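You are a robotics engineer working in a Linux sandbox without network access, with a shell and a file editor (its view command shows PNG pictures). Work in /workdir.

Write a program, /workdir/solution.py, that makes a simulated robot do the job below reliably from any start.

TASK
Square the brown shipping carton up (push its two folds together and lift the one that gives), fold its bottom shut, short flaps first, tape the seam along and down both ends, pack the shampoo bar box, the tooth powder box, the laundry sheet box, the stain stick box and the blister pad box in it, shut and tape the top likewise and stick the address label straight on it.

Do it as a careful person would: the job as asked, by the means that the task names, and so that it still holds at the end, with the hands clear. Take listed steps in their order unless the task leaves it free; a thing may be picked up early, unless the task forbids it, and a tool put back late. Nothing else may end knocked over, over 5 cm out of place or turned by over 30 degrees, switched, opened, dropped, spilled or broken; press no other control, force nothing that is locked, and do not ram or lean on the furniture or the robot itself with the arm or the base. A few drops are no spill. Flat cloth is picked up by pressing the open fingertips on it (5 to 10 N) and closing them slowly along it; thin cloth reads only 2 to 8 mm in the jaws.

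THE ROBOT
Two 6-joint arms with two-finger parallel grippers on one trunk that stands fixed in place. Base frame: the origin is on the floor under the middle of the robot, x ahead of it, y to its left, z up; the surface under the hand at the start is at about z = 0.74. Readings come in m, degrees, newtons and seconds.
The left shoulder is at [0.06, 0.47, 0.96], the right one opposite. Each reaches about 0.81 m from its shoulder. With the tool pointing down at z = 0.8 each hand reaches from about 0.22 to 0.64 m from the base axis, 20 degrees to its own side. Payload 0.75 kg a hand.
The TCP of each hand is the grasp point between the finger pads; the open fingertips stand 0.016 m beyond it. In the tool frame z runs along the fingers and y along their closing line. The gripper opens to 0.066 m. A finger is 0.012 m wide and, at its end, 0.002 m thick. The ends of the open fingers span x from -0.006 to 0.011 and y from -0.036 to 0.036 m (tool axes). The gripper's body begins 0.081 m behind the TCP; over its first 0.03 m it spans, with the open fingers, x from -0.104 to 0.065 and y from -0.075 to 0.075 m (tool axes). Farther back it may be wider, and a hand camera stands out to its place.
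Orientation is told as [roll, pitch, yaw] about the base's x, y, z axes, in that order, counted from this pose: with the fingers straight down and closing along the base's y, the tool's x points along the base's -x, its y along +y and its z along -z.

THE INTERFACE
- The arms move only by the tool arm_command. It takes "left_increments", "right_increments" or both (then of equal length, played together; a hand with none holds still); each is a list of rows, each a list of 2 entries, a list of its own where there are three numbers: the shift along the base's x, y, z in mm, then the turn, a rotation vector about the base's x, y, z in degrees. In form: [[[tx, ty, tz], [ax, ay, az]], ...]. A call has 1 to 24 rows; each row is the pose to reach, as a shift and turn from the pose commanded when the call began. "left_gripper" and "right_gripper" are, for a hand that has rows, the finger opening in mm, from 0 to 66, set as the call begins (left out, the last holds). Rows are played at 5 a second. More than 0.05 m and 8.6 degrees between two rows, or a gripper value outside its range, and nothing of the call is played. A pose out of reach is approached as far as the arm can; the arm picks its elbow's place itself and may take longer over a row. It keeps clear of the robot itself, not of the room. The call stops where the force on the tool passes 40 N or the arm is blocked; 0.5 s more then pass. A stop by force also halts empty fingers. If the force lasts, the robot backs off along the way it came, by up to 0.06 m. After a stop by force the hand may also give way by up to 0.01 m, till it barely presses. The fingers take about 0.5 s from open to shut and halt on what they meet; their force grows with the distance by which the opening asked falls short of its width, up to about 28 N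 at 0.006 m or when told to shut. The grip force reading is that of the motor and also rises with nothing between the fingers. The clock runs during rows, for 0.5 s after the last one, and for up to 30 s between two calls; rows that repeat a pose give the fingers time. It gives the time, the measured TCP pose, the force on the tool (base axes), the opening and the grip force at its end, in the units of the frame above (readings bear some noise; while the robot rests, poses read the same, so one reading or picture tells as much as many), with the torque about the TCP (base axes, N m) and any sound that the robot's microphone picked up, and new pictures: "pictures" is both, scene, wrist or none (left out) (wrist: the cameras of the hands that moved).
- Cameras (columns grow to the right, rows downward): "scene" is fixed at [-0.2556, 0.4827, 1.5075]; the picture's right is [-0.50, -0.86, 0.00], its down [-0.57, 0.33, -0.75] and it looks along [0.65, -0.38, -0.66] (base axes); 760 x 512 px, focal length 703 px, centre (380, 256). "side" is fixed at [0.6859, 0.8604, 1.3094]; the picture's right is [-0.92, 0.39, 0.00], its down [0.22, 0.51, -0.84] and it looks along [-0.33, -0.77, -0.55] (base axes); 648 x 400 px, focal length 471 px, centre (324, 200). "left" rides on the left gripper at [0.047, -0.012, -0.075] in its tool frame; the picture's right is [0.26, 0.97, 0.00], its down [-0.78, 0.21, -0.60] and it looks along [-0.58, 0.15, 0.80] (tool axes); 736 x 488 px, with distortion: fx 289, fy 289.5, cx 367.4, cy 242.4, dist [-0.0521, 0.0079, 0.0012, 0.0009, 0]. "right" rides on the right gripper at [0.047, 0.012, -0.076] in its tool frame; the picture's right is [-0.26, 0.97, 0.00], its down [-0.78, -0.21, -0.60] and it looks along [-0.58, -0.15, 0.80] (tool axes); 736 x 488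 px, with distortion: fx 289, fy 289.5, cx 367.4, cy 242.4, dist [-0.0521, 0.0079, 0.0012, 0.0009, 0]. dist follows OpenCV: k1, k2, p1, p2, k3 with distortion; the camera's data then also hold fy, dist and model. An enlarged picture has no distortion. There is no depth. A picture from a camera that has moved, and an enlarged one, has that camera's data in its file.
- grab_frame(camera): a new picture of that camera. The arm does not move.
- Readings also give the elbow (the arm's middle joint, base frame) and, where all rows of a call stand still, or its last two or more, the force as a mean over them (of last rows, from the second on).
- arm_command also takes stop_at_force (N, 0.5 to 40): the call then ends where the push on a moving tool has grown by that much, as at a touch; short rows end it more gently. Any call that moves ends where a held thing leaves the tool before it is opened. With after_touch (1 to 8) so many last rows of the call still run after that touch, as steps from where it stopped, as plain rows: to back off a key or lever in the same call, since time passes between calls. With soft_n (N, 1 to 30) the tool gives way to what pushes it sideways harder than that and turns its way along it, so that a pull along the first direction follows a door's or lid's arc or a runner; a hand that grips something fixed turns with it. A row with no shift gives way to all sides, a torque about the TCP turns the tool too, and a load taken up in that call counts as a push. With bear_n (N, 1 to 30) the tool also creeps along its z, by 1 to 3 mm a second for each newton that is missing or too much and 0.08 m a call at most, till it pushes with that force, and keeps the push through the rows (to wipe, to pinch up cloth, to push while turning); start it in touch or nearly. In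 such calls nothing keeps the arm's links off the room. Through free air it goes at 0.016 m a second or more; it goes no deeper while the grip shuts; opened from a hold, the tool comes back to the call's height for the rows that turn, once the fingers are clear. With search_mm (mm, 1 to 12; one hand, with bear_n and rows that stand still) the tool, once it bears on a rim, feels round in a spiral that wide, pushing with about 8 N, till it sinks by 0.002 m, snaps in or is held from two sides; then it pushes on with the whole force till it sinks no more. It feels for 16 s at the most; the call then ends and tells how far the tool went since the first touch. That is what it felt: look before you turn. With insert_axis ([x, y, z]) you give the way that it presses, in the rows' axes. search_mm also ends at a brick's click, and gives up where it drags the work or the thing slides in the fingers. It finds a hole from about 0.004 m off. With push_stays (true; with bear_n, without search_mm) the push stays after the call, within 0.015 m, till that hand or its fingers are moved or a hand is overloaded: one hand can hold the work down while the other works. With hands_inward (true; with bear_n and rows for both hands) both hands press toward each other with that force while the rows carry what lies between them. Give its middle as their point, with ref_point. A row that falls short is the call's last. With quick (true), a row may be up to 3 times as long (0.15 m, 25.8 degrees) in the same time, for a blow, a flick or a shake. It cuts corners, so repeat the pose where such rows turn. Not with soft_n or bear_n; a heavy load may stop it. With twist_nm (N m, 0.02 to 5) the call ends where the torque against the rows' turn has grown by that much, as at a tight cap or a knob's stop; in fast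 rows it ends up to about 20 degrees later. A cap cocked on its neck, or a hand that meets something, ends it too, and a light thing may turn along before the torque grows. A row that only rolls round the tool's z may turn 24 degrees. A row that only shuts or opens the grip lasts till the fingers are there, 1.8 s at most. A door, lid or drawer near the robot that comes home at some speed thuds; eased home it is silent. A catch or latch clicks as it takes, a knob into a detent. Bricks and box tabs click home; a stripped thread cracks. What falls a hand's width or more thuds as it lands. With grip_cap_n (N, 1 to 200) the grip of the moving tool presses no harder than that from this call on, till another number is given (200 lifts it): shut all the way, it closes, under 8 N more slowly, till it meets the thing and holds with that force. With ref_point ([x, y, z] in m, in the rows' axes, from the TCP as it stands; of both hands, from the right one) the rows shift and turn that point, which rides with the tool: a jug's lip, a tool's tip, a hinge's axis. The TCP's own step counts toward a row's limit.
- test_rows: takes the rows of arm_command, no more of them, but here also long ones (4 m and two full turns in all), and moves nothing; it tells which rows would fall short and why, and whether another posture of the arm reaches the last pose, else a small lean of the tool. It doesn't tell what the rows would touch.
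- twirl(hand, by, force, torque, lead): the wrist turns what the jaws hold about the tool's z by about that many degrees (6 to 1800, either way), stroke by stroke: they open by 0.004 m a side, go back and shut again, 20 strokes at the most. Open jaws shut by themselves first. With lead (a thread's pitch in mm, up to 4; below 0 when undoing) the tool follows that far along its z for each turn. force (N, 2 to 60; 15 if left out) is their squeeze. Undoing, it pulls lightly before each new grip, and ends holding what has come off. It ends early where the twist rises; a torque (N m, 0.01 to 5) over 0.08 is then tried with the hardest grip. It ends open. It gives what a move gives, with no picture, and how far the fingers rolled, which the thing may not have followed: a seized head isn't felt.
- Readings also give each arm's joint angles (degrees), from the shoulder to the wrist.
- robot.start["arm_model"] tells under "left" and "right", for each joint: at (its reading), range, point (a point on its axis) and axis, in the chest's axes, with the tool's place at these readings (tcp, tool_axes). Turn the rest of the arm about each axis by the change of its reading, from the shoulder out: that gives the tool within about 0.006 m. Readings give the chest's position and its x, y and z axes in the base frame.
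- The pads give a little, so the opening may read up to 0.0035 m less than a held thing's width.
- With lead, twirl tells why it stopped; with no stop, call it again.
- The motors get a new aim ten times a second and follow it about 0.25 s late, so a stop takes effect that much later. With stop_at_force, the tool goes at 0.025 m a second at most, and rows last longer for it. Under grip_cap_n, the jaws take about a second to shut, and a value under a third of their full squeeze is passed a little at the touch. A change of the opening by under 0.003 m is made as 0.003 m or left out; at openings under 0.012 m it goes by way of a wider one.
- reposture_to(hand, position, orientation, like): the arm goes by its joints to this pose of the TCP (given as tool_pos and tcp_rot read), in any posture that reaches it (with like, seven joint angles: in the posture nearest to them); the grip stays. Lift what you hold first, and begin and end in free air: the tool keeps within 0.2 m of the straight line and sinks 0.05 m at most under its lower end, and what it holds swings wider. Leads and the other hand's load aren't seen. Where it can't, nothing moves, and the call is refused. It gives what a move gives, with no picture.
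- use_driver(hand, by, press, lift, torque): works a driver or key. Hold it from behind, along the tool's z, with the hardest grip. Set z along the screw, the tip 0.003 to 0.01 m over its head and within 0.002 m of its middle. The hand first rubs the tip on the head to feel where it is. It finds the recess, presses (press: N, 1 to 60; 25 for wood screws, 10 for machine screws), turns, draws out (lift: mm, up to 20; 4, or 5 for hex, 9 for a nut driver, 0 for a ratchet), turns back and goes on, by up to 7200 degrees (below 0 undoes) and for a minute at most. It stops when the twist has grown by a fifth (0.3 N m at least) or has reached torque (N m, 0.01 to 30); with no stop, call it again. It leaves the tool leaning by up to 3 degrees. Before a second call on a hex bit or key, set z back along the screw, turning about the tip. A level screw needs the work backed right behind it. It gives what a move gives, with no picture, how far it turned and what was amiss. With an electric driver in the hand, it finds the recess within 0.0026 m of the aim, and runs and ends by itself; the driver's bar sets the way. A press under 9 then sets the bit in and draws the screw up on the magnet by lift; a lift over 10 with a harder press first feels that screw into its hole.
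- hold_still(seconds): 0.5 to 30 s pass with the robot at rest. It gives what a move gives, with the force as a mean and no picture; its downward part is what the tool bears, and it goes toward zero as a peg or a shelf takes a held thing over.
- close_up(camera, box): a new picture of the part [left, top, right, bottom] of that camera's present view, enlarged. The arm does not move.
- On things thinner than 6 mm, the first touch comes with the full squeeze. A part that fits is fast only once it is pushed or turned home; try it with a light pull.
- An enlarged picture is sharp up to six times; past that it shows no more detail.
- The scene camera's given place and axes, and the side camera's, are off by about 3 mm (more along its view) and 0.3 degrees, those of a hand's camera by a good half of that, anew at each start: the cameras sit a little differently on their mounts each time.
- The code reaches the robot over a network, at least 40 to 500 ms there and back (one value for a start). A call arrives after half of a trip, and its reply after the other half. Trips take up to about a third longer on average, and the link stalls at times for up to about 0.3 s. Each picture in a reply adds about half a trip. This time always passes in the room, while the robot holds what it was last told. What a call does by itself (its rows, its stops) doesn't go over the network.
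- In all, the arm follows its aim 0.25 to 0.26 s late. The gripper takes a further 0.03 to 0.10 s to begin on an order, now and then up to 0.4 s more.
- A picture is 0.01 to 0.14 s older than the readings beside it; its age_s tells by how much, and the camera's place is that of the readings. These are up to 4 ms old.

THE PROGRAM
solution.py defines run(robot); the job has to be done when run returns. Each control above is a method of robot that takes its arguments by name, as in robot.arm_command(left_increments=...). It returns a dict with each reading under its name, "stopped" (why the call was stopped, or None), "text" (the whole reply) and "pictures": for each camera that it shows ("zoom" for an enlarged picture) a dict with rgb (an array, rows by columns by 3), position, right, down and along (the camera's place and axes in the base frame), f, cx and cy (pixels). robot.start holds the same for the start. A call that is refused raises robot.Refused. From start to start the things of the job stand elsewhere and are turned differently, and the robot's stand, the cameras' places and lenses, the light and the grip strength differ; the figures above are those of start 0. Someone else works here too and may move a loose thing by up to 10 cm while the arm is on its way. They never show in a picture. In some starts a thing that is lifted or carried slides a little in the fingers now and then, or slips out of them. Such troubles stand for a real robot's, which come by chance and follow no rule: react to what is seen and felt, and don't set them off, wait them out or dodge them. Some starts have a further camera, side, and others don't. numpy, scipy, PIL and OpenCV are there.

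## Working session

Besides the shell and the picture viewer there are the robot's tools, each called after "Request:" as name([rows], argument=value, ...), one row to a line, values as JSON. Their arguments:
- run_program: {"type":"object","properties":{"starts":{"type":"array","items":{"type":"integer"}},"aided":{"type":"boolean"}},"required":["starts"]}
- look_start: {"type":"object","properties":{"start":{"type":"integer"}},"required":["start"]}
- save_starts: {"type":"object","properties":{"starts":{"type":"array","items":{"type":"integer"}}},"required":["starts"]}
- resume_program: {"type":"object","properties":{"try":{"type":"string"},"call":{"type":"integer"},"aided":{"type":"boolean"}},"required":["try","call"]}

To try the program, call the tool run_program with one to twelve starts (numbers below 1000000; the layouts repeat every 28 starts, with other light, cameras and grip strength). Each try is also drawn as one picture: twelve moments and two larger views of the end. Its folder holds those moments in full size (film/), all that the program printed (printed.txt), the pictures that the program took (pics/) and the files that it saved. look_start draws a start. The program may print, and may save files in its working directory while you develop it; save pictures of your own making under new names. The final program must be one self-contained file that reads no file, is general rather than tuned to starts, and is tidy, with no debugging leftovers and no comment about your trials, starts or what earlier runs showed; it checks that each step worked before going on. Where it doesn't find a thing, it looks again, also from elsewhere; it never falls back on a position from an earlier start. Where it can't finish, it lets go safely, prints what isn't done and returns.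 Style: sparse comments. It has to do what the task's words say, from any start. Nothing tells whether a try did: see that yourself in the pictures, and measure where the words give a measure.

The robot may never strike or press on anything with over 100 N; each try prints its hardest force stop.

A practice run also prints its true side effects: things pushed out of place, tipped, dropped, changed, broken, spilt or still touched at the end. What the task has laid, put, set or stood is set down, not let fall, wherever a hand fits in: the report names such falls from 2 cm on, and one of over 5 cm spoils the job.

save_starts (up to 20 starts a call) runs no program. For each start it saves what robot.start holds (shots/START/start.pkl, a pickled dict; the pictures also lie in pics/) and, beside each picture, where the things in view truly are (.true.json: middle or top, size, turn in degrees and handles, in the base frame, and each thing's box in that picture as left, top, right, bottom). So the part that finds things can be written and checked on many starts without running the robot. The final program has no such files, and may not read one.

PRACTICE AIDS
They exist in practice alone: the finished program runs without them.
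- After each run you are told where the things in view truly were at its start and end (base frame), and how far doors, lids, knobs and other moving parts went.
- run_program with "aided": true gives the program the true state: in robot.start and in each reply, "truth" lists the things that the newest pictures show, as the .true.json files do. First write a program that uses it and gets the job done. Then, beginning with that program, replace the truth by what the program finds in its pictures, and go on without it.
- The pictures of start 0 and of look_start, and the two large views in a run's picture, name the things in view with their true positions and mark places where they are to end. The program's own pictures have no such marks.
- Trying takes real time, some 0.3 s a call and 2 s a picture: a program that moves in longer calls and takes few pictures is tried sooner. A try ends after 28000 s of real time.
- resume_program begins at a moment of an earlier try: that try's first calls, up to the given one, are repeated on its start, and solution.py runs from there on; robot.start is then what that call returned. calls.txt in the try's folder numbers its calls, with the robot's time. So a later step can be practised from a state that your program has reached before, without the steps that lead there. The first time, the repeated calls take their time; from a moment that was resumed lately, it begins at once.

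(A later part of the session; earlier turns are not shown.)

```bash
cd /workdir; cat src/h_watch.py src/i_boxes.py src/o_job.py
```

```text
# Poses from which the hands' cameras have the table in view past the fingers.
LEFT_LOOKOUTS = [Pose((x, y, z), hand(yaw, dip)) for x, y, z, yaw, dip in (
    (0.3, 0.46, 1.1, -40, 60), (0.3, 0.16, 1.1, -20, 90), (0.38, 0.16, 1.1, 40, 60), (0.46, 0.46, 1.04, 0, 90))]
RIGHT_LOOKOUTS = [Pose((x, y, 1.03), hand(0, 90)) for x, y in ((0.33, -0.28), (0.46, -0.42), (0.3, -0.5), (0.44, -0.16))]


class Watching(Machine):
    """Keeps track of where things are."""

    def __init__(self, robot):
        super().__init__(robot)
        self.fixed = {name: View(p, name) for name, p in robot.start["pictures"].items() if name in ("scene", "side")}
        self.tables, self.mounts, self.boxes, self.zones = {}, {}, {}, []
        self.flat = self.carton = self.gun = self.label = None
        self.gun_fell = False

    def obstacles(self, but=None):
        skip = but, self.left.cargo, self.right.cargo
        blocks = [box for name, box in self.boxes.items() if name not in skip]
        if self.gun and "gun" not in skip:
            blocks += [b.at(self.gun) for b in GUN_HULL]
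        if self.label:
            blocks += [b.at(self.label) for b in FEEDER_HULL]
        if self.carton:
            blocks.append(self.carton.hull())
        return blocks

    def picture(self, name, at=None, half=0.25):
        """A hand camera's view, or a fixed camera's, enlarged round a place."""
        whole, box = self.fixed.get(name), None
        if whole and at is not None:
            span = whole.size / whole.size[1] * whole.f[0] * half / norm(whole.pose.p - at)
            box = np.clip(whole.project(at) + np.outer((-1, 1), span), 0, whole.size).astype(int)
        if box is not None and np.ptp(box, axis=0).min() > 30:
            view = View(self.robot.close_up(camera=name, box=box.ravel().tolist())["pictures"]["zoom"], name)
        else:
            view = View(self.robot.grab_frame(camera=name)["pictures"][name], name)
        if not whole:
            arm = self.arms[name]
            view.q, view.mount, view.slack = arm.q.copy(), arm.told.inv() @ view.told, 20
            view.pose, view.hidden = arm.pose @ view.mount, [arm.pose @ points for points in arm.in_sight()]
        if self.mounts:
            view.pose, view.slack = view.pose @ self.mounts[name], 2
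        view.table = self.tables[name] if name in self.tables else table_colour([view])
        return view

    def look(self, at=None, half=0.25, hands=HANDS):
        return [self.picture(name, at, half) for name in (*self.fixed, *hands)]

    def past_carton(self, views):
        """The views, with the carton blanked out."""
        for view in views if self.carton else ():
            view.hidden.append(self.carton.hull().corners())
        return views

    def facing(self, arm, eye, at):
        """A handy pose at `eye` from which the hand's camera sees a place."""
        def cost(pose):
            q, margin = arm.chain.solve(pose)
            return np.abs(q - arm.q).max() - 20 * min(margin, q[4] - 10, 20) - 2e4 * min(arm.room(pose, 0.066, blocks)[0], 0.03)

        d, blocks = unit(at - eye), self.obstacles()
        return min((Pose(eye, rot(d, roll) @ aim(d, X) @ rot(Y, 17)) for roll in range(0, 360, 30)), key=cost)

    def watch(self, at, find, what, hands=HANDS, offset=(-0.06, 0.28, 0.21), half=0.25):
        """Look at a place with the hands drawn back to their sides, and again from elsewhere if `find` gives nothing."""
        for k, shift in enumerate(((0, 0, 0), (0.07, 0.03, 0.05), (-0.05, -0.06, 0.1))):
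            eyes = {name: at + (vec(*offset) + shift) * (1, 1 if name == "left" else -1, 1) for name in hands}
            self.swing(**{name: self.facing(self.arms[name], eye, at) for name, eye in eyes.items()},
                       grip={name: 66 for name in hands if not self.arms[name].cargo}, rest=1)
            found = find(self.look(at, half + 0.12 * k, hands))
            if found:
                return found
        raise Trouble(f"{what} is not to be seen where it should be")

    def see_flat(self):
        self.flat = self.watch(self.flat.p if self.flat else vec(0.42, 0, TABLE), find_flat, "the flat carton",
                               offset=(-0.06, 0.22, 0.26), half=0.3)
        return self.flat

    def see_carton(self, guess=None, **looseness):
        self.carton = guess = (guess or self.carton).resting()
        self.carton = self.watch(guess.pose.p, lambda views: find_carton(views, guess, **looseness), "the carton")
        return self.carton

    def glance(self, **looseness):
        """Check on the carton without moving the hands."""
        self.carton = find_carton(self.look(self.carton.pose.p), self.carton, **looseness) or self.carton
        return self.carton

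    def see_gun(self):
        def watch(at, find):
            return self.watch(at.p, lambda views: find(self.past_carton(views)), "the tape gun",
                              hands=["right"], offset=(max(-0.1, 0.24 - at.p[0]), 0.02, 0.22), half=0.2)

        fell, self.gun_fell = self.gun_fell, True  # If it doesn't show, it is next looked for as fallen.
        at = watch(self.gun, find_handle) if fell else self.gun
        self.gun, self.gun_fell = watch(at, lambda views: find_gun(views, self.gun, fell)), fell

    def see_label(self):
        self.label = self.watch(self.label.p, lambda views: find_label(views[-1:], self.label) or find_label(views, self.label),
                                "the label", ["right"], (-0.08, 0, 0.15), 0.12)

    def learn_arms(self):
        """Look at the flat carton from several postures to learn where the hands truly are."""
        self.mounts = {}
        self.flat = find_flat(self.look(hands=())) or self.see_flat()
        views = self.look(hands=())
        postures = (0.33, 0.14, 0.96, -30), (0.27, 0.32, 0.94, -100), (0.47, 0.28, 0.94, -95), (0.52, 0.38, 0.94, 105)
        for x, y, z, roll in postures:
            eyes = [(vec(x, side * y, z), unit(self.flat.p - vec(x, side * y, z)), side * roll) for side in (1, -1)]
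            self.swing(*[Pose(p, rot(d, spin) @ aim(d, np.cross(Z, d)) @ rot(Y, 17)) for p, d, spin in eyes], rest=1)
            for name, arm in self.arms.items():
                arm.learn()
                views.append(self.picture(name))
        fits = (calibrate(views, self.arms, self.flat, reach) for reach in (45, 70, 30))
        fit = next((fit for fit in fits if fit[3] > 0.25), None)
        if not fit:
            raise Trouble("the pictures of the flat carton don't agree")
        self.flat, offsets, self.mounts, _ = fit
        self.tables = {name: table_colour([v for v in views if v.name == name]) for name in self.mounts}
        for name, arm in self.arms.items():
            arm.offset = offsets[name]
            arm.let_be()

    def chart_table(self, views):
        """Note where a box may be put."""
        spots = Plan.spots(TABLE)
        self.edge, end = find_table(views, max(box.corners()[:, 1].max() for box in self.boxes.values()) + 0.01)
        self.bare = Plan.evidence(views, weigh((range(DARK), -1), ([BARE], 1)), TABLE) > 0.3
        for box in self.boxes.values():
            self.bare |= box.distance(spots) < 0.02
        along, across, _ = (self.edge.inv() @ spots).transpose(2, 0, 1)
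        self.bare &= (along > 0) & (across < end - 0.015)

    def survey(self):
        """Find the table's edge, the boxes, the tape gun and the label."""
        views, found = self.look(hands=()), {}
        finders = {"tape gun": find_gun, "label": find_label, **{name: partial(find_box, name=name) for name in BOXES}}
        for k, lookouts in enumerate(zip(LEFT_LOOKOUTS, RIGHT_LOOKOUTS)):
            self.swing(*lookouts, rest=1)
            views += [self.picture(name) for name in HANDS]
            if k > 1:
                found = {name: found.get(name) or find(views) for name, find in finders.items()}
                if all(found.values()):
                    self.gun, self.label, self.boxes = found.pop("tape gun"), found.pop("label"), found
                    return self.chart_table(views)
        raise Trouble("not found: " + ", ".join(name for name in found if not found[name]))
ANY_GRIP = range(0, 51, 10), (0, 0.014, 0.028)
# In the order of packing: the hand's pitches and shifts on the box, the carton's end that it goes to, and its lean there.
STOWAGE = {"shampoo bar": ((23, 18), (0.012, 0.018), 1, 20), "tooth powder": ((31, 26), (0.005, 0.015), 1, -20),
           "blister pad": ((-3, -8, 2), (-0.016, -0.023), -1, 20), "stain stick": ((0, -6, 4), (-0.018, -0.028), -1, -20),
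           "laundry sheet": ((14, 8, 20, 28), (0, 0.012, -0.012), 0, 0)}


def box_grip(box, pitch, shift):
    """The hand in the box's frame, leaning toward its x."""
    R, top = hand(0, 90 - pitch), box.size[2] / 2
    return Pose((-shift, 0, max(0.005 - top, top - 0.026) - (fingers(0.066) @ R.T)[:, 2].min()), R)


def jaws_for(box):
    return min(box.size[1] + 0.022, 0.066)


def best_grip(arm, box, blocks, pitches, shifts):
    """The roomiest way to take a box: the box as it will be held, and the hand in its frame."""
    best = -np.inf, None
    for pitch, shift in grid(pitches, shifts):
        grip, worth = box_grip(box, pitch, shift), -0.1 * abs(pitch - pitches[0]) - 100 * abs(shift - shifts[0])
        for held in (box.pose, box.pose.turned(Z, 180)) if worth + 10 > best[0] else ():
            gap, margin = arm.room(held @ grip, jaws_for(box), blocks)
            score = worth + min(1000 * gap - 2, margin - 3, 10)
            if gap > 0.002 and margin > 3 and score > best[0]:
                best = score, (Block(held, box.size), grip)
    return best[1]


def footprint(box):
    return box.pose @ (grid(np.linspace(-0.5, 0.5, 5), (-0.5, 0, 0.5), [-0.4]) * box.size)


class Handling(Watching):
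    """Picks boxes up and puts them aside."""

    def sighted(self, arm, name, box):
        """The box as it shows from close by."""
        def stays(seen):
            return seen and abs(seen.size[2] - box.size[2]) < 0.003 and np.all(np.array(seen.pose.gap(box.pose)) < (0.015, 12))

        views = [self.picture(arm.name)]
        seen = find_box(views, name, box)
        if not stays(seen):
            seen = find_box(views + self.look(box.pose.p, 0.15, ()), name, box) or seen
        self.boxes[name] = seen or box
        if not stays(seen):
            raise Trouble(f"the {name} box is not where it was")
        return seen

    def still_there(self, arm, name, box):
        views = [self.picture(arm.name)]
        if share_of(views, box, BARE, BROWN) > max(0.45, 3 * share_of(views, box, BOXES[name][0])):
            raise Trouble(f"the {name} box has been moved")

    def pick(self, arm, name, box, grip):
        """Take a box after a last look at it, and lift it clear of the others."""
        blocks, grasp, jaws = self.obstacles(name), box.pose @ grip, jaws_for(box)
        backs = [grasp.moved(up * Z - back * grasp.R[:, 2]) for back, up in ((0.1, 0.01), (0.07, 0.05), (0.04, 0.08))]
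        aloof = next((p for p in backs if np.all(np.array(arm.room(p, jaws, blocks)) > (0.006, 3))), backs[-1])
        arm.point = vec(0, 0, 0)
        self.swing(**{arm.name: aloof}, grip={arm.name: 66})
        self.settle(arm, within=0.0015)
        box = self.sighted(arm, name, box)
        grasp = box.pose @ grip
        self.move(**{arm.name: grasp.moved(0.005 * Z - 0.04 * grasp.R[:, 2])}, grip={arm.name: 1000 * jaws}, rest=1)
        self.settle(arm, within=0.0015)
        self.still_there(arm, name, box)
        self.move(**{arm.name: grasp}, speed=0.06)
        self.move(grip={arm.name: 0}, rest=4, grip_cap_n=9)
        if not -0.008 < arm.width - box.size[1] < 0.005:
            raise Trouble(f"the jaws missed the {name} box")
        arm.load, arm.held, arm.cargo = [(-0.7 * Z, vec(0, 0, 0))], [Block(grip.inv(), box.size)], name
        self.move(**{arm.name: grasp.moved(0.055 * Z)})

    def set_down(self, arm, pose, jaws):
        self.move(**{arm.name: pose.moved(0.012 * Z)}, speed=0.1)
        self.settle(arm, within=0.002)
        if arm.width < 0.015:
            raise Trouble(f"the {arm.cargo} box slipped out")
        self.move(**{arm.name: pose}, speed=0.04)
        arm.empty()
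        self.move(grip={arm.name: 1000 * jaws}, rest=2, grip_cap_n=200)

    def put_down(self, arm, there):
        """Set the box in the hand down on the table."""
        name, goal = arm.cargo, there.pose @ arm.held[0].pose.inv()
        self.swing(**{arm.name: goal.moved(0.055 * Z)})
        self.set_down(arm, goal, jaws_for(there))
        self.boxes[name] = there
        self.move(**{arm.name: [goal.moved(-0.04 * goal.R[:, 2]), goal.moved(0.06 * Z - 0.08 * goal.R[:, 2])]})

    def handy(self, name, box):
        """How the left hand can take a box for packing while the carton stands at the work place."""
        upright = [] if self.carton else [Block((0, 0, 0.095), (0.26, 0.19, 0.19)).at(self.place)]
        return best_grip(self.left, box, self.obstacles(name) + upright, *STOWAGE[name][:2])

    def parking(self, arm, name, box, grip, zones):
        """A free place for a box that is handy for the left hand. The right hand passes it on by way of the flat carton."""
        blocks, shoulder, spots = self.obstacles(name), self.left.chain.shoulder, []
        relay = arm is self.right and self.flat
        taken = blocks if relay else blocks + [Block(zone.pose, zone.size - 0.01) for zone in zones]
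        for spot in self.flat @ grid(np.arange(-0.15, 0.16, 0.03), (-0.06, 0, 0.06), [0.011]) if relay else grid(
                np.arange(self.edge.p[0] + 0.06, 0.67, 0.02), np.arange(-0.1, 0.68, 0.02), [TABLE]):
            for turn in (0, 25, -25, 50, -50, 90, -90):
                there = Block(level(*spot + box.size[2] / 2 * Z, heading(spot - shoulder) + turn), box.size)
                gap = min(b.distance(footprint(there)).min() for b in taken)
                if gap > 0.018 and (relay or Plan.read(self.bare, footprint(Block(there.pose, box.size + 0.03))).mean() > 0.9):
                    spots.append((min(gap, 0.05) - 0.2 * abs(norm((spot - shoulder)[:2]) - 0.42) - 0.0001 * abs(turn), there))
        for _, there in sorted(spots, key=lambda s: -s[0]):
            if np.all(np.array(arm.room(there.pose @ grip, jaws_for(box), blocks)) > (0.008, 10)):
                if self.handy(name, there) if arm is self.left else best_grip(self.left, there, blocks, ANY_GRIP[0], [0]):
                    return there

    def pull_in(self, arm, name, far):
        """Press the farther finger's pad on a box that lies too far out, and draw it toward the shoulder."""
        box, blocks = self.boxes[name], self.obstacles(name)
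        out = heading(box.pose.p - arm.chain.shoulder)
        way, options = toward(out), []
        for dip, side, near in grid((62, 56, 50, 44), (1, -1), (0, 0.005, 0.01)):
            jaws = min((box.size[2] - 0.006) / sincos(dip)[1], 0.066)
            pose = tip_at(box.pose.p + box.size[2] / 2 * Z - near * way, hand(out, dip, 90 * side), y=side * jaws / 2)
            gap, margin = np.min([arm.room(pose.moved(d), jaws, blocks) for d in (-0.005 * Z, -far * way)], 0)
            clear = box.distance(pose @ (fingers(jaws)[:6] * (1, side, 1))).min()
            options.append((min(1000 * gap, margin, 1000 * clear, 4) - 100 * near + 0.01 * dip, pose, jaws, side))
        _, pose, jaws, side = max(options, key=lambda option: option[0])
        arm.point = vec(0.0025, side * jaws / 2, 0.016)
        self.swing(**{arm.name: pose.moved(0.02 * Z - 0.08 * pose.R[:, 2])}, grip={arm.name: 66})
        self.settle(arm, within=0.0015)
        seen = self.sighted(arm, name, box)
        pose = pose.moved(seen.pose.p - box.pose.p)
        self.move(**{arm.name: pose.moved(0.012 * Z - 0.005 * way)}, grip={arm.name: 1000 * jaws}, speed=0.1)
        self.settle(arm, within=0.0015)
        self.still_there(arm, name, seen)
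        self.move(**{arm.name: pose}, push={arm.name: -6 * Z}, speed=0.03)
        self.move(**{arm.name: pose.moved(-far * way)}, speed=0.05, may_stop=True)
        self.move(**{arm.name: arm.goal.moved(0.08 * Z - 0.02 * way)}, push={arm.name: 0})
        self.boxes[name] = Block(box.pose.moved(-far * way), box.size)

    def put_aside(self, names, lanes=()):
        """Move one of these boxes to a better place, or else make one easier to take. Gives whether it did."""
        for arm, name in [(arm, name) for arm in self.arms.values() for name in names]:
            way = best_grip(arm, self.boxes[name], self.obstacles(name), *ANY_GRIP)
            there = way and self.parking(arm, name, *way, [*self.zones, *lanes])
            if there:
                self.pick(arm, name, *way)
                self.put_down(arm, there)
                return True
        for name in names:
            box = self.boxes[name]
            arm = min(self.arms.values(), key=lambda arm: norm(box.pose.p - arm.chain.shoulder))
            out = (box.pose.p - arm.chain.shoulder) * (1, 1, 0)
            takeable = lambda far: best_grip(arm, Block(box.pose.moved(-far * unit(out)), box.size), [], *ANY_GRIP)
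            far = next((far + 0.02 * (far > 0) for far in np.arange(0, 0.15, 0.015) if takeable(far)), 0)
            lane = Block(level(*box.pose.p - (far + 0.02) / 2 * unit(out), heading(out)), (far + 0.08, box.size[0] + 0.02, 0.1))
            others = [other for other in self.boxes
                      if other != name and lane.distance(footprint(self.boxes[other])).min() < 0.03 * (not far)]
            if others and not lanes and self.put_aside(others, [lane]):
                return True
            if self.flat:  # The lower finger goes ahead of the box and must not push the flat carton off the table.
                far = min(far, FLAT.at(self.flat).distance(box.pose.p) + self.flat.p[0] - self.edge.p[0] - 0.115)
            if far > 0.02:
                self.pull_in(arm, name, far)
                return True
        return False

    def find_boxes(self):
        """Look for the boxes that are still on the table. Gives the names of those that don't show."""
        if self.right.goal.p[1] > -0.25:
            self.swing(right=Pose((0.35, -0.35, 1.03), hand(0, 90)))
        views = self.past_carton(self.look(hands=()))
        for lookout in LEFT_LOOKOUTS:
            self.swing(lookout, grip={"left": 66}, rest=1)
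            views += self.past_carton([self.picture("left")])
            found = {name: find_box(views, name, box) for name, box in self.boxes.items()}
            self.boxes.update({name: box for name, box in found.items() if box})
            if all(found.values()):
                break
        self.flat = self.flat and (find_flat(views) or self.flat)
        return [name for name, box in found.items() if not box]
class Job(Packing):
    def __init__(self, robot):
        super().__init__(robot)
        self.squaring = cycle(SQUARING)
        self.gun_place, self.grip, self.label_turn = None, HANGING, None

    def steps(self):
        def closing(side):
            return [(f"fold the {side}'s short flaps", self.fold_short), (f"bend the {side}'s long flaps in", self.break_long),
                    (f"shut the {side}", self.shut_long), (f"tape the {side}'s first half", self.tape_half),
                    ("turn the carton", partial(self.shove, -180)), (f"tape the {side}'s second half", self.tape_half)]

        return [("learn the arms", self.learn_arms), ("find the things", self.survey), ("make room", self.make_room),
                ("square the carton up", self.square), ("stand it on end", self.stand), *closing("bottom"),
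                ("lay the carton over", self.lay_over), ("set it upright", self.set_upright),
                *[(f"pack the {name} box", partial(self.pack, name)) for name in STOWAGE], *closing("top"),
                ("lay the label on", self.lay_label), ("press it down", self.press_label)]

    def open_free_hands(self, jaws):
        free = [name for name, arm in self.arms.items() if not arm.cargo]
        if free:
            self.move(grip=dict.fromkeys(free, jaws), rest=2, may_stop=True, grip_cap_n=200)

    def back_off(self):
        """Take the hands away from whatever they touch."""
        self.move(push=each(0), rest=2, may_stop=True)
        for arm in self.arms.values():
            if arm.cargo not in (None, "label") and arm.width < 0.012:
                if arm.cargo == "gun":
                    self.gun_fell, self.gun = True, level(*(arm.pose @ self.grip.p)[:2], GUN_LEVEL, self.gun.yaw)
                arm.empty()
        self.open_free_hands(50)
        ways = []
        for arm in self.arms.values():
            back = arm.goal.moved((0.01 * Z - 0.03 * arm.goal.R[:, 2]) * (arm.goal.p[2] < 1.02))
            rise = max(np.clip(back.p[2] + 0.1, 0.98, 1.1) - back.p[2], 0)
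            ways.append([back, arm.drawn_in(back.moved(rise * Z))])
        if self.move(*ways, speed=0.08, may_stop=True):
            self.left.make_sure()
            self.right.make_sure()

    def unload(self):
        """Put back what the hands hold."""
        for arm in self.arms.values():
            if arm.cargo == "gun":
                self.put_gun()
            if arm.cargo in self.boxes:
                self.put_down(arm, self.boxes[arm.cargo])

    def recover(self, before):
        """Free the hands and see how things stand. The carton may still be as it was before the step."""
        self.back_off()
        self.unload()
        if self.carton:
            try:
                self.see_carton(skew=15 if self.flat else 5, flaps=15, others=[before] if before else [])
            except Trouble:
                self.carton = None if self.flat else self.carton
                raise
        if self.gun_fell:
            self.see_gun()
            if self.gun_place and np.any(np.array(self.gun.gap(self.gun_place)) > (0.02, 10)):
                self.take_gun()
                self.put_gun()
            self.gun_fell = False

    def attempt(self, step):
        """Gives None once the step has worked, else what went wrong last."""
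        before = self.carton
        for k in range(5):
            try:
                if k:
                    self.recover(before)
                step()
                return None
            except (Trouble, self.robot.Refused) as trouble:
                why = str(trouble)
        return why

    def let_go(self):
        """Put back what the hands hold, or else lower it till it rests."""
        with suppress(Trouble, self.robot.Refused):
            self.back_off()
            self.unload()
        for arm in self.arms.values():
            if arm.cargo:
                low = arm.goal.moved((TABLE + 0.03 - arm.goal.p[2]) * Z)
                self.move(**{arm.name: low}, speed=0.025, may_stop=True, stop_at_force=20)
                arm.empty()
        self.back_off()

    def work(self):
        steps = self.steps()
        for k, (_, step) in enumerate(steps):
            why = self.attempt(step)
            if why:
                with suppress(self.robot.Refused):
                    self.let_go()
                print(f"Gave up: {why}. Not done:", "; ".join(what for what, _ in steps[k:]))
                return


def run(robot):
    Job(robot).work()
```

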